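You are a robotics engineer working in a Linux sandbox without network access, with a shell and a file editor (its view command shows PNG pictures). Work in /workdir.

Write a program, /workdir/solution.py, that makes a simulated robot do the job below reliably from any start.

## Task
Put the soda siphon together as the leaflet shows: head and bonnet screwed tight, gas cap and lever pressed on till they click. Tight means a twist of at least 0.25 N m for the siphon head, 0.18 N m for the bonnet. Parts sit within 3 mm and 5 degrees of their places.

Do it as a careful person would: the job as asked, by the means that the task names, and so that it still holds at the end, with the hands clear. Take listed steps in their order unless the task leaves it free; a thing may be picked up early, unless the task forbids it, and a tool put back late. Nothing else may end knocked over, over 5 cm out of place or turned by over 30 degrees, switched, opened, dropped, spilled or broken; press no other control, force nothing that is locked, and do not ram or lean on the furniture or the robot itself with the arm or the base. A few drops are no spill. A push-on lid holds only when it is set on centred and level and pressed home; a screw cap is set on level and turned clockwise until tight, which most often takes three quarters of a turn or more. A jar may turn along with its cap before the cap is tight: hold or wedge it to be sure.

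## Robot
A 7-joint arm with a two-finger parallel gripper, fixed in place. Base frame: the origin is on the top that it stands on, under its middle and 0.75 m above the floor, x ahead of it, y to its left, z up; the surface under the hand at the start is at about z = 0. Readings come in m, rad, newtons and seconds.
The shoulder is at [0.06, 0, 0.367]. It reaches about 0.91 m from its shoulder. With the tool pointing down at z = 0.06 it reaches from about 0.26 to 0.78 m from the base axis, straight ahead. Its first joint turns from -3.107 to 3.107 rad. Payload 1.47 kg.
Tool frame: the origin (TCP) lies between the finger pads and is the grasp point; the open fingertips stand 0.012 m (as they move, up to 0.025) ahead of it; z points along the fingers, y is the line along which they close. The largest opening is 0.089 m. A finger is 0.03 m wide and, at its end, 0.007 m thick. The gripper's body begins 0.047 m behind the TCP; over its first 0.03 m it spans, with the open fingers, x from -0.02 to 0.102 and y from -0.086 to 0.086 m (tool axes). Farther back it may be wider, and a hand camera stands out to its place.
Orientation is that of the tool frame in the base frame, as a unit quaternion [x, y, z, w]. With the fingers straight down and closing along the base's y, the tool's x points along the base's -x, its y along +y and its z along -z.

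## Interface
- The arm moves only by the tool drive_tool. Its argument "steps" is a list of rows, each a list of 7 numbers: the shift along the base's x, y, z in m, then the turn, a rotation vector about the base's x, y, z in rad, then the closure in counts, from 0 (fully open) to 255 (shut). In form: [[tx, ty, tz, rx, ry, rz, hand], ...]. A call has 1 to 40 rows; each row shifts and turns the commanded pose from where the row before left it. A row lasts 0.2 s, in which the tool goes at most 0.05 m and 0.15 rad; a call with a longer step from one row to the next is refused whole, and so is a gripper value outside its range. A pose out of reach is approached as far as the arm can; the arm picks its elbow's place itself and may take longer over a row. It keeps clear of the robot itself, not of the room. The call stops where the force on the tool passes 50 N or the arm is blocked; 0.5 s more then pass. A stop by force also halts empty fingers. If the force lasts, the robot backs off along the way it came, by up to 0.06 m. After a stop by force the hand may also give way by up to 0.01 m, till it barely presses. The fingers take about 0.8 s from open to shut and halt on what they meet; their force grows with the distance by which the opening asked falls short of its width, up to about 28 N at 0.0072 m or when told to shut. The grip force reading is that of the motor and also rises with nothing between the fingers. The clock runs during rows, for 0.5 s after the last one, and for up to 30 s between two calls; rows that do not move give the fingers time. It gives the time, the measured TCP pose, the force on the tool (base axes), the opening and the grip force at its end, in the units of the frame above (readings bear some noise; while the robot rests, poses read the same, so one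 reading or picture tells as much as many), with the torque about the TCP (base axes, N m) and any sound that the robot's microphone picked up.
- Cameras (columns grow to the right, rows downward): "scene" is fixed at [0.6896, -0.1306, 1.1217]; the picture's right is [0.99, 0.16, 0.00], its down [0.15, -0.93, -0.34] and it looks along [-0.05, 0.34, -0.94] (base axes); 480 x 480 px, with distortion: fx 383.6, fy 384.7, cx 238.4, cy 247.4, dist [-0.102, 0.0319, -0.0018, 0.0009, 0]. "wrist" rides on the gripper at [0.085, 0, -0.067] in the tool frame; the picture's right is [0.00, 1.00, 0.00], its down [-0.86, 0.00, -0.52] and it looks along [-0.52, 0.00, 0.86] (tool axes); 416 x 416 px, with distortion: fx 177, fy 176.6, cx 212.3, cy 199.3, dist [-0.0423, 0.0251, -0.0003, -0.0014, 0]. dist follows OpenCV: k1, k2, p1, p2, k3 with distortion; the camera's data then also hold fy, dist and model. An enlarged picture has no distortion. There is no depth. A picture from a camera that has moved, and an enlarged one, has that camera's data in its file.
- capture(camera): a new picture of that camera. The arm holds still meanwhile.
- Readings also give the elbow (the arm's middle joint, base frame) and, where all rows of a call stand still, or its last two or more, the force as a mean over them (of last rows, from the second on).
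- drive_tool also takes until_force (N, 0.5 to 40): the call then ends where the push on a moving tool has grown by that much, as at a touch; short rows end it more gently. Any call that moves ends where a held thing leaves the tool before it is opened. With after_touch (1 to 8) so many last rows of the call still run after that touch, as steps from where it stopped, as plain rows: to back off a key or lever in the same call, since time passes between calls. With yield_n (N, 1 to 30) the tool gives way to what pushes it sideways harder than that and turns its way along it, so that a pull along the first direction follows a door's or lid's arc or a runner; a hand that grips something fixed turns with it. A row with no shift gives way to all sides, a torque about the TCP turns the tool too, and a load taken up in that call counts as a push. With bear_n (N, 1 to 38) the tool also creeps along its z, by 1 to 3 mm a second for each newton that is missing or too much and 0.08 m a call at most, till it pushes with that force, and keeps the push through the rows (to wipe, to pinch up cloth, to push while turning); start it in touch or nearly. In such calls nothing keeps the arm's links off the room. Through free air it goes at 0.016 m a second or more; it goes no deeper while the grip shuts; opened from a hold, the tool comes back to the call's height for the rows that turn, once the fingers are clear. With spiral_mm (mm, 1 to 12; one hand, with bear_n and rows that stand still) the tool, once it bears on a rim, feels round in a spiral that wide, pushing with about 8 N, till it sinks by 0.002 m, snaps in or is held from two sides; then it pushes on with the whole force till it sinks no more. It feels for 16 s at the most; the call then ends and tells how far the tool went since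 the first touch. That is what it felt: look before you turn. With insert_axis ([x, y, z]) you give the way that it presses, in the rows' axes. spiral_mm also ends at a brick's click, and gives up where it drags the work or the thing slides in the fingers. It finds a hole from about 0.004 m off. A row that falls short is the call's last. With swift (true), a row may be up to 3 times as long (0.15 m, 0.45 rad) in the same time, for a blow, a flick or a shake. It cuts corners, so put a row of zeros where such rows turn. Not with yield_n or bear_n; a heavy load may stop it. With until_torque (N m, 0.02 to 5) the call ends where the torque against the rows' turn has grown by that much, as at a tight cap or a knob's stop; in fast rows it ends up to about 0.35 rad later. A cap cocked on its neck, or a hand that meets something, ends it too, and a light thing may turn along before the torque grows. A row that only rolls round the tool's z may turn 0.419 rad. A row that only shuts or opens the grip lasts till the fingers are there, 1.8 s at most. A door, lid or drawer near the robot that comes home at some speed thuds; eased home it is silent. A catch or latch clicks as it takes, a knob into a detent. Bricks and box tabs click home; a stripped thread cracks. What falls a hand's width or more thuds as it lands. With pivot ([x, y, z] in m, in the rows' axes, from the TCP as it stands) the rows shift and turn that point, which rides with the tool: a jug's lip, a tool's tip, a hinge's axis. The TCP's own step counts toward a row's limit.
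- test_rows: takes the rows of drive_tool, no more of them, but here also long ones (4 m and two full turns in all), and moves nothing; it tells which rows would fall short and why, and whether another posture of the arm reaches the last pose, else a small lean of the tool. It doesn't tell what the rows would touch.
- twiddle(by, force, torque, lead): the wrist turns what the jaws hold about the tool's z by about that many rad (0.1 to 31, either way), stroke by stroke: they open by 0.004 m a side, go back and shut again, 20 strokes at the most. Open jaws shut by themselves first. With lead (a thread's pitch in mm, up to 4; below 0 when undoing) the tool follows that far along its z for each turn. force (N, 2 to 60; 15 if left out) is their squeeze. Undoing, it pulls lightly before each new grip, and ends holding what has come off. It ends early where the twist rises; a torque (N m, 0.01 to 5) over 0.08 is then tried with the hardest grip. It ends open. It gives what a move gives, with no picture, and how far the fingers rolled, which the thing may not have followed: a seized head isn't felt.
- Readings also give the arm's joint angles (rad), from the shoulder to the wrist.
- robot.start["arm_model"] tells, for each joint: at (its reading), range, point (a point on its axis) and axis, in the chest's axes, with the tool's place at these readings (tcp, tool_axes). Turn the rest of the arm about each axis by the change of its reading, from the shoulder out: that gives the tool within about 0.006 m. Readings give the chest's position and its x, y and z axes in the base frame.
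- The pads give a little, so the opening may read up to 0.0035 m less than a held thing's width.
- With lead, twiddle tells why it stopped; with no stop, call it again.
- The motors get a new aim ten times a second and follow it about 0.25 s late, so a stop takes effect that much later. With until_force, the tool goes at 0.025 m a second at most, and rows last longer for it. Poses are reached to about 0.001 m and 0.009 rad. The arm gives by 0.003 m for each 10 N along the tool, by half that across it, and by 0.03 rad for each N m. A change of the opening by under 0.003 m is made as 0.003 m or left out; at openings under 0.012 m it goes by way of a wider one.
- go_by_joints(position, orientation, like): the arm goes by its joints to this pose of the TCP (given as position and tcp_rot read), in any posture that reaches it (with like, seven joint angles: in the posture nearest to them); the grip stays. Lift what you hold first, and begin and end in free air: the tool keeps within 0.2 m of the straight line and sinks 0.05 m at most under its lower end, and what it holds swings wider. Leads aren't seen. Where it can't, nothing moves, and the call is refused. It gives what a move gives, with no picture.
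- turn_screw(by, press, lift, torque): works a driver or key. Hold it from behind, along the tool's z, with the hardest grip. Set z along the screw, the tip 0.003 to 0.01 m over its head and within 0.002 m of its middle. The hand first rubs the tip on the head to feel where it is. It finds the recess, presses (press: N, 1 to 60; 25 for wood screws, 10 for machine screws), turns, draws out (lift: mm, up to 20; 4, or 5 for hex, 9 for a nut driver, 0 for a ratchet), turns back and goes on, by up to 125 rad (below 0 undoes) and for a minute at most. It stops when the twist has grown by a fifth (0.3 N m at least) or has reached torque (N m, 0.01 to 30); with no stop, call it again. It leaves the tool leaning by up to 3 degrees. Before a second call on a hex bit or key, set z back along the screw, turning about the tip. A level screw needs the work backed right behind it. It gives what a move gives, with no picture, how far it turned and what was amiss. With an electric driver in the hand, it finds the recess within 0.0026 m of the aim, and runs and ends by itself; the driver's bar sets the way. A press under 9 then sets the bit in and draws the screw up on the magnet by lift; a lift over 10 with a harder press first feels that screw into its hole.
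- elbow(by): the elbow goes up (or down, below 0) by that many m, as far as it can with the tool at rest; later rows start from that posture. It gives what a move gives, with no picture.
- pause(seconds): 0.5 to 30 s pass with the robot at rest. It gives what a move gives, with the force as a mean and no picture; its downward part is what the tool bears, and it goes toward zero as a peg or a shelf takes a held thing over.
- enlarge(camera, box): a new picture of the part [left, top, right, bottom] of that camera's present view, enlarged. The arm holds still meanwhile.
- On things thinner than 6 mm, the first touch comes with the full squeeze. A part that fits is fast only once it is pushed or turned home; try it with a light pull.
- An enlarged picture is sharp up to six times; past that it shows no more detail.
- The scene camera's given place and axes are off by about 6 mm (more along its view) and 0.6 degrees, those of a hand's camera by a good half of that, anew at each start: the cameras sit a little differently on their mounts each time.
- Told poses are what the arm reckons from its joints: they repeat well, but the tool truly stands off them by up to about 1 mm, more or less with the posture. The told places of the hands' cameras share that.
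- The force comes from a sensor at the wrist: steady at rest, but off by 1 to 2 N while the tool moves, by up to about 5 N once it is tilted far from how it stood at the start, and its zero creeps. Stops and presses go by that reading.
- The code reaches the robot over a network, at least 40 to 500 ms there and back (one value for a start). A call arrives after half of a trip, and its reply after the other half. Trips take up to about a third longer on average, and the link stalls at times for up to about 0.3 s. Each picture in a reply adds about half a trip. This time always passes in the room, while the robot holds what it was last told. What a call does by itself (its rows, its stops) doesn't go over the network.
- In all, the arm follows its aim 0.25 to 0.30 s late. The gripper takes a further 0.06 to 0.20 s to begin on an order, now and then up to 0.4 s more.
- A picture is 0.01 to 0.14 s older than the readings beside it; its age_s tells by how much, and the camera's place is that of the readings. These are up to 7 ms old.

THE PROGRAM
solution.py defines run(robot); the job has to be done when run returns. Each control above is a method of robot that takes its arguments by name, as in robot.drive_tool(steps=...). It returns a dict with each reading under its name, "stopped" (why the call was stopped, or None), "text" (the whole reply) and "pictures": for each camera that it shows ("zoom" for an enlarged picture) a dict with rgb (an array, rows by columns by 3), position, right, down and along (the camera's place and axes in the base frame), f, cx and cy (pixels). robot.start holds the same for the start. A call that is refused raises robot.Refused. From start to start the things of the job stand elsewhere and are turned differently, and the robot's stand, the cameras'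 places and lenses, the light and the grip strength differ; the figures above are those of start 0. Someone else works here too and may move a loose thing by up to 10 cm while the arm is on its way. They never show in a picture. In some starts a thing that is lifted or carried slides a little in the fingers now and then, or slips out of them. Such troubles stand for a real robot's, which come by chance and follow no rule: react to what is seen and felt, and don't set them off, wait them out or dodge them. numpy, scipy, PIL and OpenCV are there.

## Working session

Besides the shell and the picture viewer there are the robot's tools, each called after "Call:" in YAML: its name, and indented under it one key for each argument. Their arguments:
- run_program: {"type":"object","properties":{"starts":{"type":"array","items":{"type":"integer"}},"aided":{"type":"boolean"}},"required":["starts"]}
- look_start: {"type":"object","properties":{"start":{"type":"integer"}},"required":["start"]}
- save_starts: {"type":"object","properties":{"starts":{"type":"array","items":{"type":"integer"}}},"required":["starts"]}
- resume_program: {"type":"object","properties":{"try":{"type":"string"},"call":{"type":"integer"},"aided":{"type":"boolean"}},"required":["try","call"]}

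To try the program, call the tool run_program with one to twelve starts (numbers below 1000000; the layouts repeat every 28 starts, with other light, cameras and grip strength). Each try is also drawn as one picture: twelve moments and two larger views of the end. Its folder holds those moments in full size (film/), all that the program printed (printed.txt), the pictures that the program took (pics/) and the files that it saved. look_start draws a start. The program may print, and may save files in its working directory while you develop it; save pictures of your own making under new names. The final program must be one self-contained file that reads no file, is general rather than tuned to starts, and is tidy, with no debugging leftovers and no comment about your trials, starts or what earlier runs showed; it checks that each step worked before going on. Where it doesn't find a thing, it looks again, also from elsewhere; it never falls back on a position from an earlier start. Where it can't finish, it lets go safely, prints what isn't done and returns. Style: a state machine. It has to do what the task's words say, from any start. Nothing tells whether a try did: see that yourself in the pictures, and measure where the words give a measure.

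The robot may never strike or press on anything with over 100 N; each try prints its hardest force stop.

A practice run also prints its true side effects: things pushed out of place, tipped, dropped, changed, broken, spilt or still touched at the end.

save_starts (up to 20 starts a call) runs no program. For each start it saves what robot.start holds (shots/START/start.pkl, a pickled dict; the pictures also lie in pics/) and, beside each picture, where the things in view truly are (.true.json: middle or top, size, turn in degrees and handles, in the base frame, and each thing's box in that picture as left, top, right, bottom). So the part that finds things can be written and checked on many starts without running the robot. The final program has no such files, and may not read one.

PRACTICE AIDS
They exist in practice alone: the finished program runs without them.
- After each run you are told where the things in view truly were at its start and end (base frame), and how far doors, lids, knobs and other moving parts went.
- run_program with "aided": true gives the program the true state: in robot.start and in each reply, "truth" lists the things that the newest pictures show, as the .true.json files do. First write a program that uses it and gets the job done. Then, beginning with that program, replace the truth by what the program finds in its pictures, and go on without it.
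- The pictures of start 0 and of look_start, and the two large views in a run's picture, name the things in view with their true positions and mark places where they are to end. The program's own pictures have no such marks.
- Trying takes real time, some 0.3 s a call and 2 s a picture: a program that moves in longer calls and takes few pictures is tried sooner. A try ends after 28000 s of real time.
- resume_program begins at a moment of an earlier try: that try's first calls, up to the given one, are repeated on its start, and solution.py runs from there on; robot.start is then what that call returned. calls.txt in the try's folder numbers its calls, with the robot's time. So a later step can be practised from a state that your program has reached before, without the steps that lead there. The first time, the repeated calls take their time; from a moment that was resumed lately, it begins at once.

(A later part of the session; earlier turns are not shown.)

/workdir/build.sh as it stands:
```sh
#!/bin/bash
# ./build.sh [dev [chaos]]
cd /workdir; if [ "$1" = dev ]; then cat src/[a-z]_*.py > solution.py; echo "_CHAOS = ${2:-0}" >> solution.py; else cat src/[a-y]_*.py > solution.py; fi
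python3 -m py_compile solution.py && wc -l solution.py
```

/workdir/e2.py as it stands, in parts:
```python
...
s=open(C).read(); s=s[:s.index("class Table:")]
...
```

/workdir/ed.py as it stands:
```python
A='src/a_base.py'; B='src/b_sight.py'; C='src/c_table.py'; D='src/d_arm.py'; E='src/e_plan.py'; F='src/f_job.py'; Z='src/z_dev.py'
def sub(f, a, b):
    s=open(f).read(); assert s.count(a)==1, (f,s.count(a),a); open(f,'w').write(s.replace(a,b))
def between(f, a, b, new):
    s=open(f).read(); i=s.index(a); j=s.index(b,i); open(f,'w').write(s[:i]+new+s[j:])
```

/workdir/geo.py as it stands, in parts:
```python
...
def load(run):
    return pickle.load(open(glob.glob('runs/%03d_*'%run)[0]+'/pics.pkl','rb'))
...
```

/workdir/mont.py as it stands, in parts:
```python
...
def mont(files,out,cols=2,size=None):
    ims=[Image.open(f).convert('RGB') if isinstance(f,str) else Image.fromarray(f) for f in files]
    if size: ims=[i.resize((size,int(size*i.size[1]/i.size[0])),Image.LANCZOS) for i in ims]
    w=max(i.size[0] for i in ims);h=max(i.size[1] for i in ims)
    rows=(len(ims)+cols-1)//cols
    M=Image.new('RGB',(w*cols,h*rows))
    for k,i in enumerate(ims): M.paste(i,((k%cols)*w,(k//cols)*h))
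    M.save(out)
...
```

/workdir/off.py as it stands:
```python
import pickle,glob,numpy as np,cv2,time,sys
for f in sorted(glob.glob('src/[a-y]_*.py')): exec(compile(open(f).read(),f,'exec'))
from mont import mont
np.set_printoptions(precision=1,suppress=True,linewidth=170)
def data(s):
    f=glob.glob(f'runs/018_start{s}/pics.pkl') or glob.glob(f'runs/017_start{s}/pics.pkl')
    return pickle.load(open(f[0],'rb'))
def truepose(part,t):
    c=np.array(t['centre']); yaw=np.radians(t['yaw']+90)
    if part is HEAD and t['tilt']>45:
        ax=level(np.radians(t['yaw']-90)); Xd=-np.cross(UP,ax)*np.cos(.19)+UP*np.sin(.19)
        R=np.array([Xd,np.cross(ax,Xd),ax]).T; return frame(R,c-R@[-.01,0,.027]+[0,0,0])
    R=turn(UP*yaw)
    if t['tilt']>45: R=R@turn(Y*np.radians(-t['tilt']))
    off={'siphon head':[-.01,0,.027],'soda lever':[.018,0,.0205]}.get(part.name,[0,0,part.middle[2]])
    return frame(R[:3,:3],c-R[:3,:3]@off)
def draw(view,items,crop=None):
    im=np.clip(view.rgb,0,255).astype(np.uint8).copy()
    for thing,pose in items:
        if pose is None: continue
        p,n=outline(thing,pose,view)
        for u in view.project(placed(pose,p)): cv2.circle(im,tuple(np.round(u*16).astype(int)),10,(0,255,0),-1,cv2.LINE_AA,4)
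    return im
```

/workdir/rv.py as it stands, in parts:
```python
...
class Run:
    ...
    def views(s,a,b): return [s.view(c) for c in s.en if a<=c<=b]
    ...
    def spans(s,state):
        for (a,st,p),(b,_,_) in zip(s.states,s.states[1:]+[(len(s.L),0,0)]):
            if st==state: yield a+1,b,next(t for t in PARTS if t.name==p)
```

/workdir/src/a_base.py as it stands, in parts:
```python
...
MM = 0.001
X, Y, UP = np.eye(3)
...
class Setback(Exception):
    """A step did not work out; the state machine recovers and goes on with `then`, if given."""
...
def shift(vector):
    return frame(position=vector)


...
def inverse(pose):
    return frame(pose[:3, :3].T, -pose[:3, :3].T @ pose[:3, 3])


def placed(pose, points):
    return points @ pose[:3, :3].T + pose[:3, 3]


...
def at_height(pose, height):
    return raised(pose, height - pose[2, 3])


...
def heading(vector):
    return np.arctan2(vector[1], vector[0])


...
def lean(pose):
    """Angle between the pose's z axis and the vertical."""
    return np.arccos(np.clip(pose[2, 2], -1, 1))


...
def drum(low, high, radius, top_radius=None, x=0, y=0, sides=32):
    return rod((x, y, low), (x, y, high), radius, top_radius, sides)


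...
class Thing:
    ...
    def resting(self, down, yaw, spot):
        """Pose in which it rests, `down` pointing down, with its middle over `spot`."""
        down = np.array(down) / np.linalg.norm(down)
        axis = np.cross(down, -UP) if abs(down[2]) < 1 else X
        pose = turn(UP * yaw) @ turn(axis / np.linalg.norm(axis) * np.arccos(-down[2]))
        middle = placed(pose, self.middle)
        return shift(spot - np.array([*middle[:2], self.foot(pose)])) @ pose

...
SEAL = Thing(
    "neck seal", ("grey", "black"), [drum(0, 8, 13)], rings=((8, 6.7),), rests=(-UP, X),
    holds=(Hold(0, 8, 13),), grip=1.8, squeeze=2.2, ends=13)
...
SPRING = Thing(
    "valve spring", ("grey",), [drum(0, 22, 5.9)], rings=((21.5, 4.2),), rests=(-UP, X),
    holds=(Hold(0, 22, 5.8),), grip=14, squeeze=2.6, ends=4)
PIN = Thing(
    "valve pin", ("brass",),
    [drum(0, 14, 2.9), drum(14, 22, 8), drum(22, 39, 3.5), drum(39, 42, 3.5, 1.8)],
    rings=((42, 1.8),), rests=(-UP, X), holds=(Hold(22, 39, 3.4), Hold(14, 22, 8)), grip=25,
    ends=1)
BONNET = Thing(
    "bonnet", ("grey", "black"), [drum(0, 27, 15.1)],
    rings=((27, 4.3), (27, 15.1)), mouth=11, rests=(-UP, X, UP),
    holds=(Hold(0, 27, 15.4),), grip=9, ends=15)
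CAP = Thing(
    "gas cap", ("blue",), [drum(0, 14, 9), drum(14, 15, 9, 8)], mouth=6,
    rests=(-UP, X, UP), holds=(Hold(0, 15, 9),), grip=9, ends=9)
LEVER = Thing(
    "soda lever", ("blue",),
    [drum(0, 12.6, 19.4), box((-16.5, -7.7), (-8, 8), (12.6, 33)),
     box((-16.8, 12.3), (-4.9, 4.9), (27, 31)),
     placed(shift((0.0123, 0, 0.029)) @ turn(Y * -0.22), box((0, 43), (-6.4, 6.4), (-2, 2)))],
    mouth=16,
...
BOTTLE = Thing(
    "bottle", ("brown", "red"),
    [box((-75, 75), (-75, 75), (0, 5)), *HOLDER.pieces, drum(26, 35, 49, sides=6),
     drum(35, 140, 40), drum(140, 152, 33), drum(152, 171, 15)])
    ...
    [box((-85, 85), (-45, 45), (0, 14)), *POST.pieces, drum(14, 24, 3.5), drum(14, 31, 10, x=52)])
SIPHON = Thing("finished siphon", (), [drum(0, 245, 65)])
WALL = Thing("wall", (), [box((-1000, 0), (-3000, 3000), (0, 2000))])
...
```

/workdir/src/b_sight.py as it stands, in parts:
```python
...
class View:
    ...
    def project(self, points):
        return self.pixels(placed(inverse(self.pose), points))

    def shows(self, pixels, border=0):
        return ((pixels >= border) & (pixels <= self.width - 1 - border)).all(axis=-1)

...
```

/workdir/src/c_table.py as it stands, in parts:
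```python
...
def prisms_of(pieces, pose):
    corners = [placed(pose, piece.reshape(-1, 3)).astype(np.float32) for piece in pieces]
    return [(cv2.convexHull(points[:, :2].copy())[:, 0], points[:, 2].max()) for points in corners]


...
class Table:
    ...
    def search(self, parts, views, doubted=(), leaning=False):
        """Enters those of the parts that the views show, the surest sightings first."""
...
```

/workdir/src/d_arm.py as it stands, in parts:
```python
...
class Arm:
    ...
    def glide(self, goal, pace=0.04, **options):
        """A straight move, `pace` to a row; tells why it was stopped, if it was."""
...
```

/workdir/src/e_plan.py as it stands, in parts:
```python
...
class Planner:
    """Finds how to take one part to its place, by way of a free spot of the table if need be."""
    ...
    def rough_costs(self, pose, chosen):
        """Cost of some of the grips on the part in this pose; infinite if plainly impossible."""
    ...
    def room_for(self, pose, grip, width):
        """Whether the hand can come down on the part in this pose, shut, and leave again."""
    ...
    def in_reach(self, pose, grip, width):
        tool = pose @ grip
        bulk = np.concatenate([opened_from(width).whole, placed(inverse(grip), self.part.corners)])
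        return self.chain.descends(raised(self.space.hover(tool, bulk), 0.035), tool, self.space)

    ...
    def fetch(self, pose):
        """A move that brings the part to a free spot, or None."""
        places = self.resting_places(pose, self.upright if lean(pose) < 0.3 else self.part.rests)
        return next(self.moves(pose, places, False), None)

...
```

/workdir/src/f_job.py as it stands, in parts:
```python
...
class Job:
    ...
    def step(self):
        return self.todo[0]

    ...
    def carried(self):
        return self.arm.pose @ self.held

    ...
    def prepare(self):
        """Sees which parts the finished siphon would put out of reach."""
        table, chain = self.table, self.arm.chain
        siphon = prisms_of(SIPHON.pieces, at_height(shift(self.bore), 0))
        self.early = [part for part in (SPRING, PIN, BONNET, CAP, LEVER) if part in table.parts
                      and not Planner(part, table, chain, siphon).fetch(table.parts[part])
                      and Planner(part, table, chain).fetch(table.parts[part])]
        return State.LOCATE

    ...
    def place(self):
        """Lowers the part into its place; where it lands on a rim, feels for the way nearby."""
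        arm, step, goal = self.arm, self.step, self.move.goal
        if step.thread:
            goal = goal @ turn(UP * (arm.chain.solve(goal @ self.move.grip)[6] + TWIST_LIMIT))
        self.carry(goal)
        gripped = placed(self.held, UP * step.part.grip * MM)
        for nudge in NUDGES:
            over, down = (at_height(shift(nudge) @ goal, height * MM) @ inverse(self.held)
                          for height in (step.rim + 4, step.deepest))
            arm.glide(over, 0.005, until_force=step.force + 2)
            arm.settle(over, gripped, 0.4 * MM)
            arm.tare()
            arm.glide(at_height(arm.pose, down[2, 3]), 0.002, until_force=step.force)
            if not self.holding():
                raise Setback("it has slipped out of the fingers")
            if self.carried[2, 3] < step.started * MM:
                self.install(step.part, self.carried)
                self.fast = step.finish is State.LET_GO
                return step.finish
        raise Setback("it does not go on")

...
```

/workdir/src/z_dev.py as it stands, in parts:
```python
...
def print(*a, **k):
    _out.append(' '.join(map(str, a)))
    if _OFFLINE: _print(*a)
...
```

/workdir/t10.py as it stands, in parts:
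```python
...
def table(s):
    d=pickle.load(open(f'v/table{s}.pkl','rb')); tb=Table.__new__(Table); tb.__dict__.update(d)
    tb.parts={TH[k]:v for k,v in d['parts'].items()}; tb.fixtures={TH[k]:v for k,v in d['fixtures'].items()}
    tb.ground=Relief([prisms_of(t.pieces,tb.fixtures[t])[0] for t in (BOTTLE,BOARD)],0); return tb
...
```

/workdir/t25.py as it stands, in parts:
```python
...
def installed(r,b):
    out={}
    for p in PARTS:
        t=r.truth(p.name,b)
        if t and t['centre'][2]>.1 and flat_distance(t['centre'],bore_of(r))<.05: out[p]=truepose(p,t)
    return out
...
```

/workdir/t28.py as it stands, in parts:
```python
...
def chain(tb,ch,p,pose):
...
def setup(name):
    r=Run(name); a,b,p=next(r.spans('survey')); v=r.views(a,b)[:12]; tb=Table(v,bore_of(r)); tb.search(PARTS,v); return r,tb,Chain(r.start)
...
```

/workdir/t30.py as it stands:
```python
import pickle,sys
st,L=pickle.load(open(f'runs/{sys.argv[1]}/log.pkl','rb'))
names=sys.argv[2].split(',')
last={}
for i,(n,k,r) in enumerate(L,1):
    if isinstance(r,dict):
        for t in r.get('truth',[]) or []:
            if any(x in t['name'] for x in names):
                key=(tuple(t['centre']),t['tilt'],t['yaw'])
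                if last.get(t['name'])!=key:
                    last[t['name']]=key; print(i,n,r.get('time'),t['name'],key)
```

```bash
cd /workdir && sed -n '/locate soda lever/,$p' runs/029_start34/dev.txt | cut -c1-190 | awk '!/touch/ || n++<5' | head -50; python3 t30.py 029_start34 lever | head -16;  echo; grep -A3 -E "(locate|plan) valve spring" runs/029_start46/dev.txt | grep -v -E "^--|^\[.*recover" | cut -c1-130 | head -40
```

```text
[550 t=1066] locate soda lever
    located sup 0.72  err [0.6 0.2 0.6] lean 0.2/0 yaw 0.7
[556 t=1076] plan soda lever
    tilt 0>0 width 16.0 final True goal [599.7 245.7 216. ]
[556 t=1076] pick soda lever
    pre-grasp sup 0.89 moved [-0.2 -0.2 -0.1] err [ 0.5 -0.   0.5] lean 0.2/0 yaw 0.7
    grip 17.3 24.5 F [ 0.2 -0.2  0. ]
[564 t=1090] place soda lever
    held sups [0.32, 0.42, 0.41, 0.36] open 16.8 moved [0. 0. 0.] before: err [-3.5  1.2 27.8] lean 0.2/33 yaw -0.1 after: err [-3.5  1.2 27.8] lean 0.2/33 yaw -0.1
    touch True part z 251.1 tool [599.6 245.7 291.5] F [-1.5 -0.5  1. ]
    touch True part z 223.8 tool [599.4 245.3 264.2] F [ -3.8   0.3 -13.8]
    touch True part z 222.8 tool [604.1 245.8 263.2] F [ 0.3 -0.8  1.2]
    touch True part z 223.2 tool [603.2 246.6 263.6] F [ 0.2 -0.4  1.5]
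    touch True part z 223.0 tool [602.2 246.9 263.4] F [ 0.2 -0.4  1.2]
soda lever, PLACE: it does not go on
[643 t=1202] recover soda lever
[643 t=1202] set_down soda lever
    held sups [0.43, 0.51, 0.48, 0.47] open 16.8 moved [-0.  -0.2 -0.1] before: err [0.5 7.3 6.4] lean 0.1/1 yaw 0.5 after: err [0.4 7.1 6.3] lean 0.1/1 yaw 0.4
[652 t=1216] locate soda lever
    located sup 0.74  err [1.1 0.3 0.6] lean 0.1/0 yaw -0.1
[658 t=1225] plan soda lever
    tilt 0>0 width 16.0 final True goal [599.7 245.7 216. ]
[658 t=1225] pick soda lever
    pre-grasp sup 0.90 moved [-0.1 -0.5 -0.1] err [ 1.  -0.2  0.5] lean 0.1/0 yaw -0.1
    grip 17.3 20.9 F [ 0.   0.  -0.1]
[664 t=1240] place soda lever
    held sups [0.81, 0.8, 0.54, 0.41] open 17.3 moved [-0.  -0.3 -0.5] before: err [-0.2  1.   0.4] lean 0.4/1 yaw -0.3 after: err [-0.2  0.7 -0.1] lean 0.4/1 yaw 0.3
[688 t=1272] press soda lever
    bear F [-2.  -0.6  7. ] part z 216.7 open 17.3
    bear F [-2.3 -1.2  9.8] part z 216.7 open 17.3
    bear F [-2.9 -0.8 12.4] part z 216.6 open 17.3
    bear F [-3.2 -1.3 15. ] part z 216.4 open 17.3
    bear F [-3.2 -1.2 17.5] part z 216.3 open 17.3
    bear F [-3.8 -1.6 20.4] part z 216.2 open 17.3
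    bear F [-3.9 -1.3 22.4] part z 216.2 open 17.3
    bear F [-3.7 -2.  24.9] part z 216.1 open 17.3
    bear F [-3.6 -1.2 27.1] part z 216.1 open 17.3
    bear F [-4.6 -1.8 28.5] part z 216.0 open 17.3
    bear F [-2.8 -1.2 30.3] part z 215.9 open 17.3
      heard snap at call 700
    bear F [-3.7 -1.9 33.1] part z 215.0 open 17.3
[707 t=1301] let_go soda lever
[710 t=1306] check soda lever
    check siphon head sup 0.60 moved [ 0.1 -0.1  1.9] yaw 0.9 err [0.8 0.3 1.7] lean 0.0/0 yaw 0.8
    check soda lever sup 0.79 moved [ 2.6  0.2 -0.1] yaw -0.5 err [-0.1  0.5  0.4] lean 0.1/0 yaw 0.3
The siphon is put together.
calls 719 t=1321 cpu 95
1 go_by_joints 1.4 soda lever ((0.71, 0.04, 0.02), 0, -176.0)
565 drive_tool 1090.8 soda lever ((0.71, 0.04, 0.04), 10, -175.0)
566 go_by_joints 1094.1 soda lever ((0.585, 0.245, 0.302), 33, 88.0)
567 drive_tool 1095.5 soda lever ((0.586, 0.246, 0.26), 33, 88.0)
569 drive_tool 1098.0 soda lever ((0.585, 0.246, 0.244), 33, 88.0)
570 drive_tool 1099.0 soda lever ((0.587, 0.246, 0.244), 33, 88.0)
571 drive_tool 1099.9 soda lever ((0.586, 0.246, 0.247), 22, 88.0)
572 drive_tool 1100.9 soda lever ((0.577, 0.246, 0.252), 11, 88.0)
573 drive_tool 1101.8 soda lever ((0.577, 0.246, 0.252), 11, 87.0)
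574 drive_tool 1102.8 soda lever ((0.577, 0.246, 0.251), 11, 87.0)
575 drive_tool 1104.0 soda lever ((0.577, 0.246, 0.251), 10, 87.0)
576 drive_tool 1105.6 soda lever ((0.576, 0.246, 0.24), 2, 88.0)
577 drive_tool 1106.8 soda lever ((0.575, 0.246, 0.246), 4, 88.0)
578 drive_tool 1108.5 soda lever ((0.577, 0.246, 0.247), 4, 88.0)
580 drive_tool 1112.4 soda lever ((0.581, 0.246, 0.24), 3, 88.0)
581 drive_tool 1113.6 soda lever ((0.575, 0.247, 0.247), 4, 88.0)

[324 t=608] locate valve spring
    located sup 0.52  err [0.3 0.3 0. ] lean 0.2/0
[332 t=620] plan valve spring
valve spring, PLAN: there is no way to take it
[332 t=620] survey valve spring
[364 t=664] locate valve spring
    located sup 0.00  err [-427.  -31.   -5.] lean 0.0/0
valve spring, LOCATE: it is not where it was seen
[409 t=741] locate valve spring
    located sup 0.50  err [0.3 0.3 0. ] lean 0.3/0
[419 t=759] plan valve spring
valve spring, PLAN: there is no way to take it
[419 t=759] survey valve spring
[451 t=805] locate valve spring
    located sup 0.00  err [-427.  -31.   -5.] lean 0.0/0
valve spring, LOCATE: it is not where it was seen
[496 t=875] locate valve spring
    located sup 0.50  err [0.4 0.2 0. ] lean 0.3/0
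[506 t=894] plan valve spring
    tilt 45>45 width 11.6 final False goal [210.2 361.8   0. ]
[506 t=894] pick valve spring
    grip 11.5 18.6 F [0.  0.  0.1]
[528 t=937] locate valve spring
    located sup 0.60  err [0.7 0.1 0. ] lean 0.1/0
[536 t=950] plan valve spring
    tilt 0>0 width 11.6 final True goal [456.4 -37.7 197. ]
[536 t=950] pick valve spring
    pre-grasp sup 0.76 moved [ 0.  -0.2 -0.1] err [ 0.7 -0.1 -0.1] lean 0.1/0
```

```bash
cd /workdir && grep -E "early|bore" runs/029_start46/dev.txt; cat > t36.py <<'E'
from t28 import *
np.set_printoptions(precision=2)
r,tb,ch=setup('029_start46')
tb.parts.update(installed(r,330)); p=SPRING
print({k.name:(v[:3,3]*1000).round() for k,v in tb.parts.items()}, np.degrees(heading(tb.fixtures[BOTTLE][:3,0])), tb.fixtures[BOTTLE][:3,3], placed(inverse(tb.fixtures[BOTTLE]),np.array([.427,.031,0])))
for dx,dy in ((0,0),(.3,.3),(.6,-.6),(1,-1),(-.5,.5)):
    pose=p.resting(-UP,0,np.array([.427+dx*MM,.031+dy*MM,.005])); tb.parts[p]=pose
    pl=Planner(p,tb,ch); ids=np.arange(len(pl.grips.poses)); c=pl.rough_costs(pose,ids)+pl.grips.costs
    ok=np.flatnonzero(np.isfinite(c)); ok=ok[np.argsort(c[ok])]
    room=[i for i in ok if pl.room_for(pose,pl.grips.poses[i],pl.grips.widths[i])]
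    reach=[i for i in room[:200] if pl.in_reach(pose,pl.grips.poses[i],pl.grips.widths[i])]
    print(dx,dy,'rough',len(ok),'room',len(room),'reach',len(reach),chain(tb,ch,p,pose))
    from collections import Counter
    key=lambda i:(round(np.degrees(np.pi-lean(pose@pl.grips.poses[i]))),round(np.degrees(heading((pose@pl.grips.poses[i])[:3,2]))),round(np.degrees(heading((pose@pl.grips.poses[i])[:3,0]))))
    print('  room',Counter(map(key,room))); print('  reach',Counter(map(key,reach)))
E
python3 t36.py
```

```text
    bore [456.2 -38.2 170. ] [0.456, -0.039, 0.088] mount [ 1.9  2.  -0.1  0.7 -3.9 -0.3]
    early ['soda lever']
{'riser tube': array([457., -38.,  21.]), 'bonnet': array([ 512., -194.,    0.]), 'neck seal': array([457., -38., 174.]), 'valve pin': array([264.,  77.,   0.]), 'gas cap': array([ 395., -136.,    0.]), 'soda lever': array([628., -13.,   0.]), 'siphon head': array([458., -39., 155.]), 'valve spring': array([428.,  32.,   5.])} 44.58026676434022 [ 0.46 -0.04 -0.  ] [0.03 0.07 0.  ]
0 0 rough 224 room 4 reach 2 ring 30>30 w12S 0>0 w12 2s
  room Counter({(30, -45, 135): 2, (60, -45, -45): 1, (45, -45, -45): 1})
  reach Counter({(30, -45, 135): 2})
0.3 0.3 rough 231 room 10 reach 3 ring 45>45 w12S 0>0 w12 3s
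  room Counter({(15, -45, 135): 4, (45, -45, -45): 2, (30, -45, 135): 2, (60, -45, -45): 1, (45, -45, 135): 1})
  reach Counter({(30, -45, 135): 2, (45, -45, 135): 1})
0.6 -0.6 rough 199 room 0 reach 0 ring FAIL 3s
  room Counter()
  reach Counter()
1 -1 rough 181 room 0 reach 0 ring FAIL 3s
  room Counter()
  reach Counter()
-0.5 0.5 rough 250 room 19 reach 7 ring 45>45 w12 0s
  room Counter({(45, -45, -45): 6, (45, -45, 135): 5, (15, -45, 135): 4, (60, -45, -45): 2, (30, -45, 135): 2})
  reach Counter({(45, -45, 135): 5, (30, -45, 135): 2})
```

```bash
cd /workdir && python3 - <<'E'
import glob,re,collections
S=collections.defaultdict(list)
for f in glob.glob('runs/02[689]_*/dev.txt'):
    st=None
    for l in open(f):
        m=re.match(r'\[\d+ t=\d+\] (\w+) (.*)',l)
        if m: st=m.groups()
        m=re.search(r'held sups \[(.*?)\]',l)
        if m: v=eval(m.group(1)); S[st].append((max(v[0],max(v[1:])),f[5:16]))
for k in sorted(S): v=sorted(S[k]); print(k,len(v),[x[0] for x in v[:7]],v[len(v)//2][0],v[0][1])
E
```

```text
('place', 'bonnet') 20 [0.5, 0.74, 0.78, 0.85, 0.85, 0.86, 0.88] 0.91 026_start16
('place', 'gas cap') 18 [0.73, 0.79, 0.82, 0.82, 0.86, 0.87, 0.91] 0.94 026_start5/
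('place', 'neck seal') 32 [0.17, 0.36, 0.42, 0.46, 0.47, 0.48, 0.48] 0.58 029_start37
('place', 'riser tube') 26 [0.38, 0.43, 0.51, 0.54, 0.54, 0.57, 0.58] 0.62 026_start17
('place', 'siphon head') 27 [0.54, 0.56, 0.56, 0.58, 0.59, 0.61, 0.64] 0.78 026_start16
('place', 'soda lever') 20 [0.42, 0.59, 0.69, 0.74, 0.76, 0.77, 0.78] 0.81 029_start34
('place', 'valve pin') 22 [0.5, 0.51, 0.53, 0.53, 0.53, 0.57, 0.57] 0.6 029_start36
('place', 'valve spring') 24 [0.6, 0.61, 0.61, 0.63, 0.65, 0.66, 0.66] 0.69 028_start3/
('set_down', 'bonnet') 12 [0.6, 0.72, 0.79, 0.81, 0.94, 0.95, 0.97] 0.97 026_start19
('set_down', 'gas cap') 4 [0.87, 0.87, 0.96, 1.0] 0.96 026_start15
('set_down', 'neck seal') 18 [0.12, 0.22, 0.22, 0.24, 0.26, 0.51, 0.53] 0.68 029_start39
('set_down', 'siphon head') 33 [0.32, 0.33, 0.49, 0.49, 0.51, 0.51, 0.51] 0.59 028_start6/
('set_down', 'soda lever') 11 [0.51, 0.56, 0.57, 0.6, 0.67, 0.78, 0.79] 0.78 029_start34
('set_down', 'valve pin') 2 [0.54, 0.8] 0.8 026_start14
('set_down', 'valve spring') 3 [0.49, 0.63, 0.64] 0.63 028_start12
```

```bash
cd /workdir && cat > e1.py <<'E'
from ed import *
sub(A,'[drum(0, 245, 65)]','[drum(0, 245, 72)]')
sub(F,'''        table, chain = self.table, self.arm.chain
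        siphon = prisms_of(SIPHON.pieces, at_height(shift(self.bore), 0))
        self.early = [part for part in (SPRING, PIN, BONNET, CAP, LEVER) if part in table.parts
                      and not Planner(part, table, chain, siphon).fetch(table.parts[part])
                      and Planner(part, table, chain).fetch(table.parts[part])]
''','''        table, siphon = self.table, prisms_of(SIPHON.pieces, at_height(shift(self.bore), 0))
        self.early = [part for part in (SPRING, PIN, BONNET, CAP, LEVER) if part in table.parts
                      and not Planner(part, table, self.arm.chain, siphon).fetch(table.parts[part])]
''')
sub(F,'''            arm.glide(over, 0.005, until_force=step.force + 2)
''','''            arm.glide(over, 0.005, until_force=step.force + 2)
            if self.carried[2, 3] > (step.rim + 8) * MM:
                raise Setback("it meets something high above its place")
''')
E
python3 e1.py; ./build.sh dev
```

```text
1895 solution.py
```

Call:
run_program:
  starts: [20,21,22,23,24,25,26,27]

```text
start 20: the program ran to its end; ended at 911 s after 496 calls; force stops 0; side effects: none; picture: runs/030_start20/film.png
truly, at the start (base frame, m): riser tube middle [0.257, 0.131, 0.101], turned -18.0 degrees; neck seal middle [0.473, 0.091, 0.004], turned -76.0 degrees; valve spring middle [0.319, 0.278, 0.011], turned 177.0 degrees; valve pin middle [0.453, 0.136, 0.021], turned 98.0 degrees; siphon head middle [0.653, 0.316, 0.02], turned -56.0 degrees; bonnet middle [0.529, 0.301, 0.014], turned -34.0 degrees; gas cap middle [0.716, 0.146, 0.008], turned -131.0 degrees; soda lever middle [0.799, 0.119, 0.02], turned -150.0 degrees; peg board middle [0.305, 0.1, 0.084], turned -18.0 degrees
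truly, at the end (base frame, m): valve pin middle [0.55, 0.194, 0.22], turned 97.0 degrees; siphon head middle [0.559, 0.194, 0.182], turned 86.0 degrees; bonnet middle [0.55, 0.195, 0.212], turned 167.0 degrees; gas cap middle [0.512, 0.197, 0.189], turned 49.0 degrees; soda lever middle [0.532, 0.196, 0.236], turned 86.0 degrees; siphon bottle middle [0.55, 0.195, 0.088], turned 1.0 degrees; peg board middle [0.305, 0.099, 0.084], turned -18.0 degrees
The siphon is put together.
calls 496 t=911 cpu 68

start 21: the program ran to its end; ended at 931 s after 494 calls; force stops 0; side effects: none; picture: runs/030_start21/film.png
truly, at the start (base frame, m): riser tube middle [0.207, 0.378, 0.101], turned 32.0 degrees; neck seal middle [0.318, 0.229, 0.004], turned -100.0 degrees; valve spring middle [0.213, 0.211, 0.011], turned -178.0 degrees; valve pin middle [0.343, 0.121, 0.021], turned 78.0 degrees; siphon head middle [0.646, 0.139, 0.02], turned -66.0 degrees; bonnet middle [0.261, 0.248, 0.014], turned 101.0 degrees; gas cap middle [0.478, 0.181, 0.008], turned -156.0 degrees; soda lever middle [0.667, 0.434, 0.02], turned -20.0 degrees; siphon bottle middle [0.45, 0.295, 0.088], turned 0.0 degrees
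truly, at the end (base frame, m): valve pin middle [0.45, 0.295, 0.22], turned -6.0 degrees; siphon head middle [0.459, 0.296, 0.182], turned 101.0 degrees; bonnet middle [0.45, 0.295, 0.212], turned 101.0 degrees; gas cap middle [0.412, 0.288, 0.189], turned 35.0 degrees; soda lever middle [0.432, 0.291, 0.236], turned 101.0 degrees; siphon bottle middle [0.45, 0.295, 0.088], turned 0.0 degrees; peg board middle [0.262, 0.394, 0.084], turned 32.0 degrees; leaflet middle [0.669, 0.615, 0.133], turned -4.0 degrees
The siphon is put together.
calls 494 t=931 cpu 70

start 22: the program ran to its end; ended at 987 s after 538 calls; force stops 0; side effects: none; picture: runs/030_start22/film.png
truly, at the start (base frame, m): riser tube middle [0.647, -0.245, 0.101], turned -143.0 degrees; neck seal middle [0.381, -0.112, 0.004], turned 46.0 degrees; valve spring middle [0.706, -0.375, 0.011], turned -4.0 degrees; valve pin middle [0.256, -0.414, 0.021], turned 105.0 degrees; siphon head middle [0.136, -0.268, 0.02], turned -80.0 degrees; bonnet middle [0.023, -0.275, 0.014], turned 69.0 degrees; gas cap middle [-0.003, -0.325, 0.008], turned 95.0 degrees; soda lever middle [0.238, -0.143, 0.02], turned 131.0 degrees; siphon bottle middle [0.35, -0.295, 0.088], turned 180.0 degrees; peg board middle [0.594, -0.266, 0.084], turned -143.0 degrees
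truly, at the end (base frame, m): valve pin middle [0.35, -0.295, 0.22], turned 33.0 degrees; siphon head middle [0.353, -0.303, 0.182], turned 20.0 degrees; bonnet middle [0.35, -0.295, 0.212], turned -9.0 degrees; gas cap middle [0.337, -0.259, 0.189], turned -148.0 degrees; soda lever middle [0.344, -0.278, 0.236], turned 20.0 degrees; siphon bottle middle [0.35, -0.295, 0.088], turned 180.0 degrees; peg board middle [0.594, -0.266, 0.084], turned -143.0 degrees; leaflet middle [0.146, -0.547, 0.133], turned 178.0 degrees
The siphon is put together.
calls 538 t=986 cpu 69

start 23: the program ran to its end; ended at 1205 s after 575 calls; force stops 0; side effects: none; picture: runs/030_start23/film.png
truly, at the start (base frame, m): riser tube middle [0.18, 0.176, 0.101], turned 24.0 degrees; neck seal middle [0.57, 0.25, 0.004], turned -61.0 degrees; valve spring middle [0.199, 0.372, 0.011], turned -90.0 degrees; valve pin middle [0.35, 0.364, 0.021], turned 151.0 degrees; siphon head middle [0.556, 0.355, 0.02], turned -52.0 degrees; bonnet middle [0.443, 0.181, 0.014], turned -132.0 degrees; gas cap middle [0.608, 0.192, 0.008], turned 127.0 degrees; soda lever middle [0.674, 0.207, 0.02], turned -13.0 degrees
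truly, at the end (base frame, m): valve pin middle [0.45, 0.295, 0.22], turned 160.0 degrees; siphon head middle [0.459, 0.297, 0.182], turned 101.0 degrees; bonnet middle [0.45, 0.295, 0.212], turned -178.0 degrees; gas cap middle [0.412, 0.287, 0.189], turned -48.0 degrees; soda lever middle [0.432, 0.292, 0.236], turned 101.0 degrees; siphon bottle middle [0.45, 0.295, 0.088], turned 0.0 degrees; peg board middle [0.236, 0.185, 0.084], turned 25.0 degrees; leaflet middle [0.604, 0.577, 0.133], turned 14.0 degrees
The siphon is put together.
calls 575 t=1204 cpu 69

start 24: the program ran to its end; ended at 1325 s after 758 calls; force stops 0; side effects: none; picture: runs/030_start24/film.png
truly, at the start (base frame, m): riser tube middle [0.247, 0.271, 0.101], turned -14.0 degrees; neck seal middle [0.329, 0.121, 0.004], turned 147.0 degrees; valve spring middle [0.133, 0.244, 0.011], turned -14.0 degrees; valve pin middle [0.639, 0.114, 0.021], turned 119.0 degrees; siphon head middle [0.698, 0.272, 0.02], turned 78.0 degrees; bonnet middle [0.807, 0.172, 0.014], turned 99.0 degrees; gas cap middle [0.587, -0.01, 0.008], turned 155.0 degrees; soda lever middle [0.809, 0.312, 0.02], turned 68.0 degrees
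truly, at the end (base frame, m): valve pin middle [0.5, 0.245, 0.22], turned -117.0 degrees; siphon head middle [0.509, 0.246, 0.182], turned 94.0 degrees; bonnet middle [0.5, 0.245, 0.212], turned -60.0 degrees; gas cap middle [0.462, 0.242, 0.189], turned -7.0 degrees; soda lever middle [0.482, 0.244, 0.236], turned 93.0 degrees; siphon bottle middle [0.5, 0.245, 0.088], turned 0.0 degrees; peg board middle [0.296, 0.243, 0.084], turned -14.0 degrees; leaflet middle [0.808, 0.514, 0.133], turned 5.0 degrees
soda lever, SET_DOWN: a move was cut short (stopped in row 7: the held thing left the tool; the commanded pose
gas cap, PLACE: it does not go on
The siphon is put together.
calls 758 t=1324 cpu 110

start 25: the program ran to its end; ended at 970 s after 504 calls; force stops 0; side effects: none; picture: runs/030_start25/film.png
truly, at the start (base frame, m): riser tube middle [0.185, 0.346, 0.101], turned 16.0 degrees; neck seal middle [0.31, 0.171, 0.004], turned 120.0 degrees; valve spring middle [0.434, 0.394, 0.011], turned 66.0 degrees; valve pin middle [0.599, 0.4, 0.021], turned 64.0 degrees; siphon head middle [0.687, 0.38, 0.02], turned 152.0 degrees; bonnet middle [0.442, 0.155, 0.014], turned 163.0 degrees; gas cap middle [0.706, 0.196, 0.008], turned -70.0 degrees; soda lever middle [0.751, 0.091, 0.02], turned -74.0 degrees; siphon bottle middle [0.45, 0.295, 0.088], turned 0.0 degrees; peg board middle [0.242, 0.347, 0.084], turned 16.0 degrees
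truly, at the end (base frame, m): valve pin middle [0.45, 0.295, 0.22], turned -164.0 degrees; siphon head middle [0.441, 0.293, 0.182], turned -77.0 degrees; bonnet middle [0.45, 0.295, 0.212], turned 173.0 degrees; gas cap middle [0.487, 0.303, 0.189], turned -62.0 degrees; soda lever middle [0.467, 0.299, 0.236], turned -77.0 degrees; siphon bottle middle [0.45, 0.295, 0.088], turned 1.0 degrees; peg board middle [0.242, 0.346, 0.084], turned 16.0 degrees
The siphon is put together.
calls 504 t=969 cpu 68

start 26: the program ran to its end; ended at 658 s after 349 calls; force stops 0; side effects: none; picture: runs/030_start26/film.png
truly, at the start (base frame, m): riser tube middle [0.221, 0.453, 0.101], turned -25.0 degrees; neck seal middle [0.141, 0.222, 0.004], turned 174.0 degrees; valve spring middle [0.186, 0.385, 0.006], turned -34.0 degrees; valve pin middle [0.226, 0.22, 0.021], turned 147.0 degrees; siphon head middle [0.591, 0.226, 0.02], turned 126.0 degrees; bonnet middle [0.811, 0.18, 0.014], turned 41.0 degrees; gas cap middle [0.544, 0.34, 0.008], turned 47.0 degrees; soda lever middle [0.721, 0.218, 0.02], turned 43.0 degrees; gas cartridge box middle [0.03, 0.645, 0.036], turned 6.0 degrees; peg board middle [0.265, 0.415, 0.084], turned -25.0 degrees
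truly, at the end (base frame, m): riser tube middle [0.451, 0.295, 0.104], turned 53.0 degrees; neck seal middle [0.141, 0.222, 0.004], turned 174.0 degrees; valve spring middle [0.186, 0.385, 0.006], turned -34.0 degrees; valve pin middle [0.226, 0.22, 0.021], turned 147.0 degrees; siphon head middle [0.591, 0.226, 0.02], turned 126.0 degrees; bonnet middle [0.811, 0.18, 0.014], turned 41.0 degrees; gas cap middle [0.544, 0.34, 0.008], turned 47.0 degrees; soda lever middle [0.721, 0.218, 0.02], turned 43.0 degrees; peg board middle [0.264, 0.415, 0.084], turned -25.0 degrees; siphon bottle middle [0.45, 0.295, 0.088], turned 0.0 degrees; gas cartridge box middle [0.03, 0.645, 0.036], turned 6.0 degrees
riser tube, PLACE: a move was cut short (stopped in row 9: the held thing left the tool; the commanded pose is
neck seal, PLAN: there is no way to take it
neck seal, PLAN: there is no way to take it
neck seal, PLAN: there is no way to take it
neck seal, PLAN: there is no way to take it
neck seal, PLAN: there is no way to take it
neck seal, PLAN: there is no way to take it
neck seal, PLAN: there is no way to take it
neck seal, PLAN: there is no way to take it
neck seal, LOCATE: it is not where it was seen
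neck seal, PLAN: there is no way to take it
Not done: neck seal, siphon head, valve spring, valve pin, bonnet, gas cap, soda lever
calls 349 t=658 cpu 267

start 27: the program ran to its end; ended at 951 s after 496 calls; force stops 0; side effects: none; picture: runs/030_start27/film.png
truly, at the start (base frame, m): riser tube middle [0.176, 0.453, 0.101], turned -6.0 degrees; neck seal middle [0.333, 0.285, 0.004], turned 36.0 degrees; valve spring middle [0.471, 0.122, 0.011], turned 11.0 degrees; valve pin middle [0.451, 0.416, 0.021], turned -162.0 degrees; siphon head middle [0.636, 0.374, 0.02], turned -4.0 degrees; bonnet middle [0.341, 0.199, 0.014], turned 31.0 degrees; gas cap middle [0.717, 0.198, 0.008], turned 84.0 degrees; soda lever middle [0.818, 0.346, 0.02], turned -116.0 degrees; siphon bottle middle [0.45, 0.295, 0.088], turned 0.0 degrees; peg board middle [0.229, 0.432, 0.084], turned -6.0 degrees
truly, at the end (base frame, m): valve pin middle [0.451, 0.295, 0.22], turned 122.0 degrees; siphon head middle [0.459, 0.297, 0.182], turned 103.0 degrees; bonnet middle [0.45, 0.295, 0.212], turned 39.0 degrees; gas cap middle [0.413, 0.287, 0.189], turned -89.0 degrees; soda lever middle [0.433, 0.291, 0.236], turned 102.0 degrees; siphon bottle middle [0.45, 0.295, 0.088], turned 1.0 degrees; peg board middle [0.229, 0.432, 0.084], turned -5.0 degrees; leaflet middle [0.749, 0.56, 0.133], turned -7.0 degrees
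The siphon is put together.
calls 496 t=951 cpu 66
```

View /workdir/runs/030_start26/film.png

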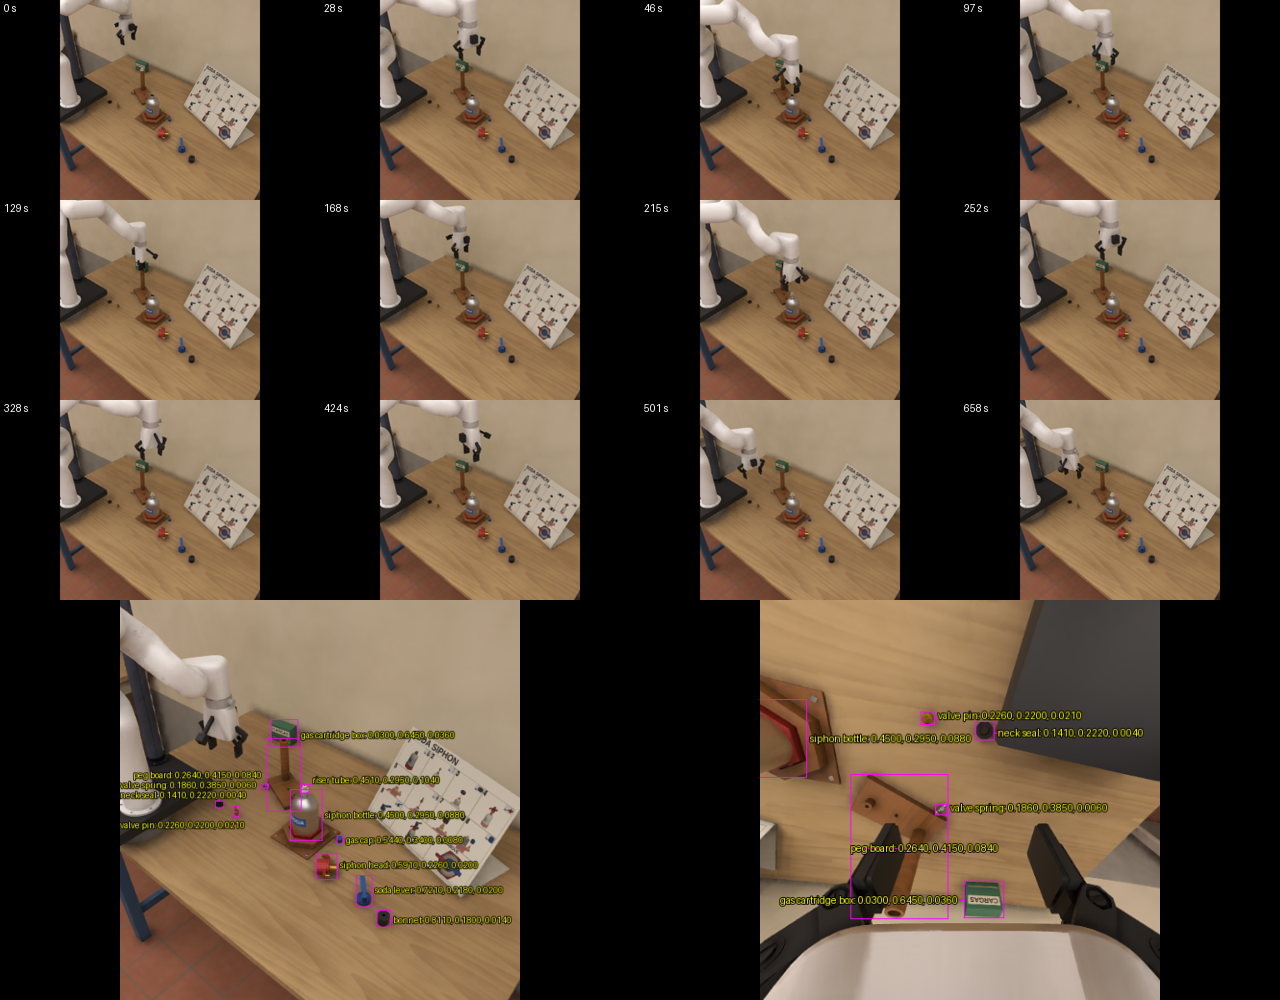

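```bash
cd /workdir; sed -n '/locate gas cap/,/locate soda lever/p' runs/030_start24/dev.txt | cut -c1-150 | head -50
```

```text
[477 t=924] locate gas cap
    located sup 0.87  
[484 t=933] plan gas cap
    tilt 0>0 width 18.0 final True goal [462.8 241.5 181. ]
[484 t=933] pick gas cap
    pre-grasp sup 0.99 moved [ 0.4  0.2 -0. ] 
    grip 17.9 23.8 F [0.2 0.1 0.1]
[490 t=947] place gas cap
    held sups [0.87, 0.89, 0.29, 0.2] open 17.9 moved [-0.2 -0.3  0.1] before:  after: 
    touch True part z 190.8 tool [463.  241.4 225.7] F [ 0.   0.1 -0.1]
    touch True part z 190.2 tool [464.  241.9 225.1] F [ 0.2  0.2 -0.1]
    touch True part z 189.9 tool [464.  242.1 224.8] F [ 0.5 -0.1 -0.4]
    touch True part z 189.6 tool [463.1 242.1 224.5] F [ 1.1  0.3 -0.6]
    touch True part z 194.3 tool [461.8 241.4 229.2] F [ 0.1 -0.1  0.8]
    touch True part z 194.0 tool [462.  240.6 228.9] F [0.5 0.5 0.4]
    touch True part z 189.4 tool [463.5 241.3 224.3] F [ 1.   1.  -0.2]
    touch True part z 190.2 tool [466.  242.5 225.1] F [0.  0.2 0.1]
    touch True part z 188.3 tool [464.9 242.5 223.2] F [ 0.1 -0.4  0.7]
    touch True part z 188.0 tool [464.4 242.8 222.9] F [ 1.7 -0.9  0.4]
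    touch True part z 194.5 tool [461.2 244.  229.4] F [0.7 0.  0.7]
    touch True part z 195.0 tool [460.5 242.9 229.9] F [0.2 0.2 1.3]
    touch True part z 195.1 tool [460.4 240.8 230. ] F [0.7 0.  0.4]
    touch True part z 195.0 tool [461.8 239.6 229.9] F [ 0.4 -0.2  0.2]
    touch True part z 194.7 tool [463.1 238.9 229.6] F [0.4 0.1 0.5]
    touch True part z 190.0 tool [464.1 240.9 224.9] F [0.2 1.8 0.2]
gas cap, PLACE: it does not go on
[583 t=1052] recover gas cap
[583 t=1052] set_down gas cap
    held sups [0.6, 0.69, 0.34, 0.24] open 17.5 moved [0.3 0.1 0.1] before:  after: 
    touch True part z 2.9 tool [587.4 -10.9  37.8] F [0.2 0.  0. ]
[593 t=1066] locate gas cap
    located sup 0.87  
[599 t=1075] plan gas cap
    tilt 0>0 width 18.0 final True goal [462.8 241.5 181. ]
[599 t=1075] pick gas cap
    pre-grasp sup 0.99 moved [ 0.2  0.1 -0.1] 
    grip 17.5 25.1 F [ 0.  -0.1  0.2]
[605 t=1089] place gas cap
    held sups [0.81, 0.83, 0.87, 0.3] open 17.5 moved [ 0.2  0.1 -1.9] before:  after: 
    touch True part z 191.2 tool [462.3 241.1 227.1] F [0.  0.1 0. ]
    touch True part z 191.9 tool [463.4 241.2 227.8] F [0.1 0.1 0.2]
    touch True part z 191.6 tool [463.2 242.3 227.5] F [-0.4  0.1  0.3]
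    touch True part z 190.9 tool [462.3 242.  226.8] F [-0.3  0.1  0. ]
    touch True part z 183.2 tool [462.  241.6 219.1] F [0.8 0.3 1.5]
[632 t=1124] press gas cap
    touch True  tool [463.2 241.8 221.9] F [-0.1 -0.2  0.6]
    bear F [ 0.1 -0.4  3.4]  open 0.0
    bear F [ 0.  -0.7  5. ]  open 0.0
    bear F [-1.7 -2.2  9.1]  open 0.0
    bear F [-3.8 -1.9 12.5]  open 0.0
```

```bash
cd /workdir && grep -n -A1 "neck seal" runs/030_start26/dev.txt | sed -n 1,22p | cut -c1-150; cat > t37.py <<'E'
from rv import *
r=Run('030_start26')
sp=[s for s in r.spans('locate') if s[2] is SEAL][0]; vs=r.views(sp[0],sp[1])
sv=[s for s in r.spans('survey')][-1]; vv=r.views(sv[0],sv[1])
vs+=[v for v in vv if v.shows(v.project(np.array([.125,.23,.1])),40)][:5]
ims=[]
for v in vs:
    im=np.clip(v.rgb*1.6,0,255).astype(np.uint8).copy()
    for z,c in ((.1,(0,255,0)),(.06,(255,0,0))):
        for a,b in (((.125,.23),(.125,.0)),((.125,.23),(-.1,.23))):
            for u in v.project(np.linspace((*a,z),(*b,z),60)): cv2.circle(im,tuple(np.round(u*16).astype(int)),12,c,-1,cv2.LINE_AA,4)
    ims.append(im)
mont(ims,'m.png',4,400)
E
python3 t37.py
```

```text
5:    riser tube [223.8 451.5]  | neck seal [148.5 224.6]  | siphon head [599.7 211.1]  | valve spring [188.1 384.2]  | valve pin [226.3 220.4]  | bon
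6-[55 t=66] prepare riser tube
--
23:    riser tube [224. 451.]  | neck seal [148.7 224.8]  | siphon head [600.  211.1]  | valve spring [186.5 385.6]  | valve pin [226.4 220.5]  | bonn
24-[98 t=150] locate riser tube
--
37:[126 t=224] locate neck seal
38-    located sup 0.74  
39:[133 t=235] plan neck seal
40:neck seal, PLAN: there is no way to take it
41:[133 t=235] recover neck seal
42:[133 t=235] survey neck seal
43:    neck seal [148.7 224.8]  | siphon head [600.2 211.1]  | valve spring [188.1 385.4]  | valve pin [226.7 220.5]  | bonnet [810.  179.2]  | gas ca
44:[150 t=252] locate neck seal
45-    located sup 0.66  
46:[157 t=276] plan neck seal
47:neck seal, PLAN: there is no way to take it
48:[157 t=276] recover neck seal
49:[157 t=276] survey neck seal
50:    neck seal [148.3 224.5]  | siphon head [600.  210.9]  | valve spring [185.7 385.9]  | valve pin [226.4 220.3]  | bonnet [810.2 179.2]  | gas ca
51:[174 t=291] locate neck seal
52-    located sup 0.76  
```

View /workdir/m.png

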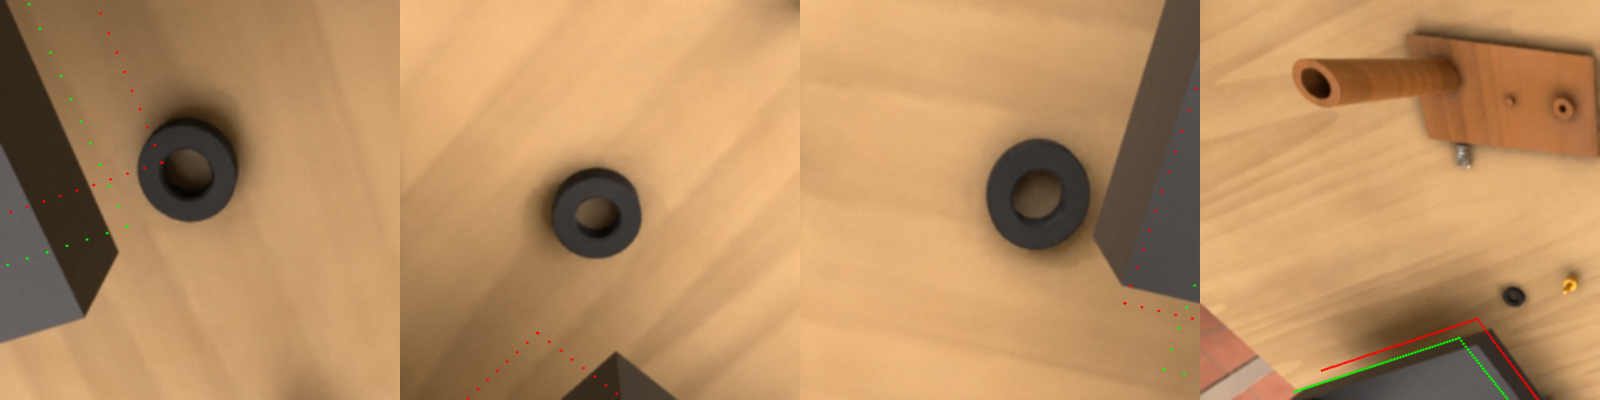

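```bash
cd /workdir && cat >> t37.py <<'E'
def tri(obs):
    f=lambda p: np.concatenate([vs[i].project(p)-np.array(u)*vs[i].width/400 for i,u in obs])
    s=least_squares(f,[.125,.23,.08]); return s.x*1000,s.fun
print(tri([(0,(118,253)),(1,(216,352)),(2,(294,238)),(3,(291,330))]))
print(tri([(0,(84,317)),(2,(323,286)),(3,(278,344))]))
print(r.start['chest position'],r.start['arm_model']['point'][:2])
E
python3 t37.py; ls runs/030_start26/pics | head -3; python3 - <<'E'
import pickle,glob
for f in sorted(glob.glob('/workdir/runs/030_*/log.pkl')):
    st,L=pickle.load(open(f,'rb')); print(f[-18:],st['chest position'],st['pictures']['scene']['position'])
E
```

```text
(array([137.8, 216.4,  69.7]), array([ 0.2,  0. , -0.8,  0.7, -0.7, -0.8, -1.6, -0.6]))
(array([137.7, 216.5, 102.6]), array([ 0.6, -0.1, -0.2, -0.7, -3. ,  1.8]))
[0.0001, -0.0001, 0.3667] [[0.06, 0.0, 0.0], [0.06, 0.0, 0.0]]
000_scene.json
000_scene.png
000_wrist.json
30_start20/log.pkl [-0.0, 0.0, 0.367] [ 0.2831 -0.2019  1.4102]
30_start21/log.pkl [0.0001, 0.0001, 0.3668] [ 0.6595 -0.1601  1.3928]
30_start22/log.pkl [0.0, 0.0, 0.367] [0.9653 0.0344 0.7987]
30_start23/log.pkl [0.0, -0.0001, 0.367] [ 0.5485 -0.0108  1.0801]
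30_start24/log.pkl [-0.0, 0.0001, 0.3668] [ 0.7166 -0.2229  1.1585]
30_start25/log.pkl [0.0001, 0.0001, 0.3671] [ 1.2657 -0.1248  0.7284]
30_start26/log.pkl [0.0001, -0.0001, 0.3667] [ 1.1761 -0.4914  0.9923]
30_start27/log.pkl [-0.0001, 0.0001, 0.367] [ 0.3407 -0.0452  1.0964]
```

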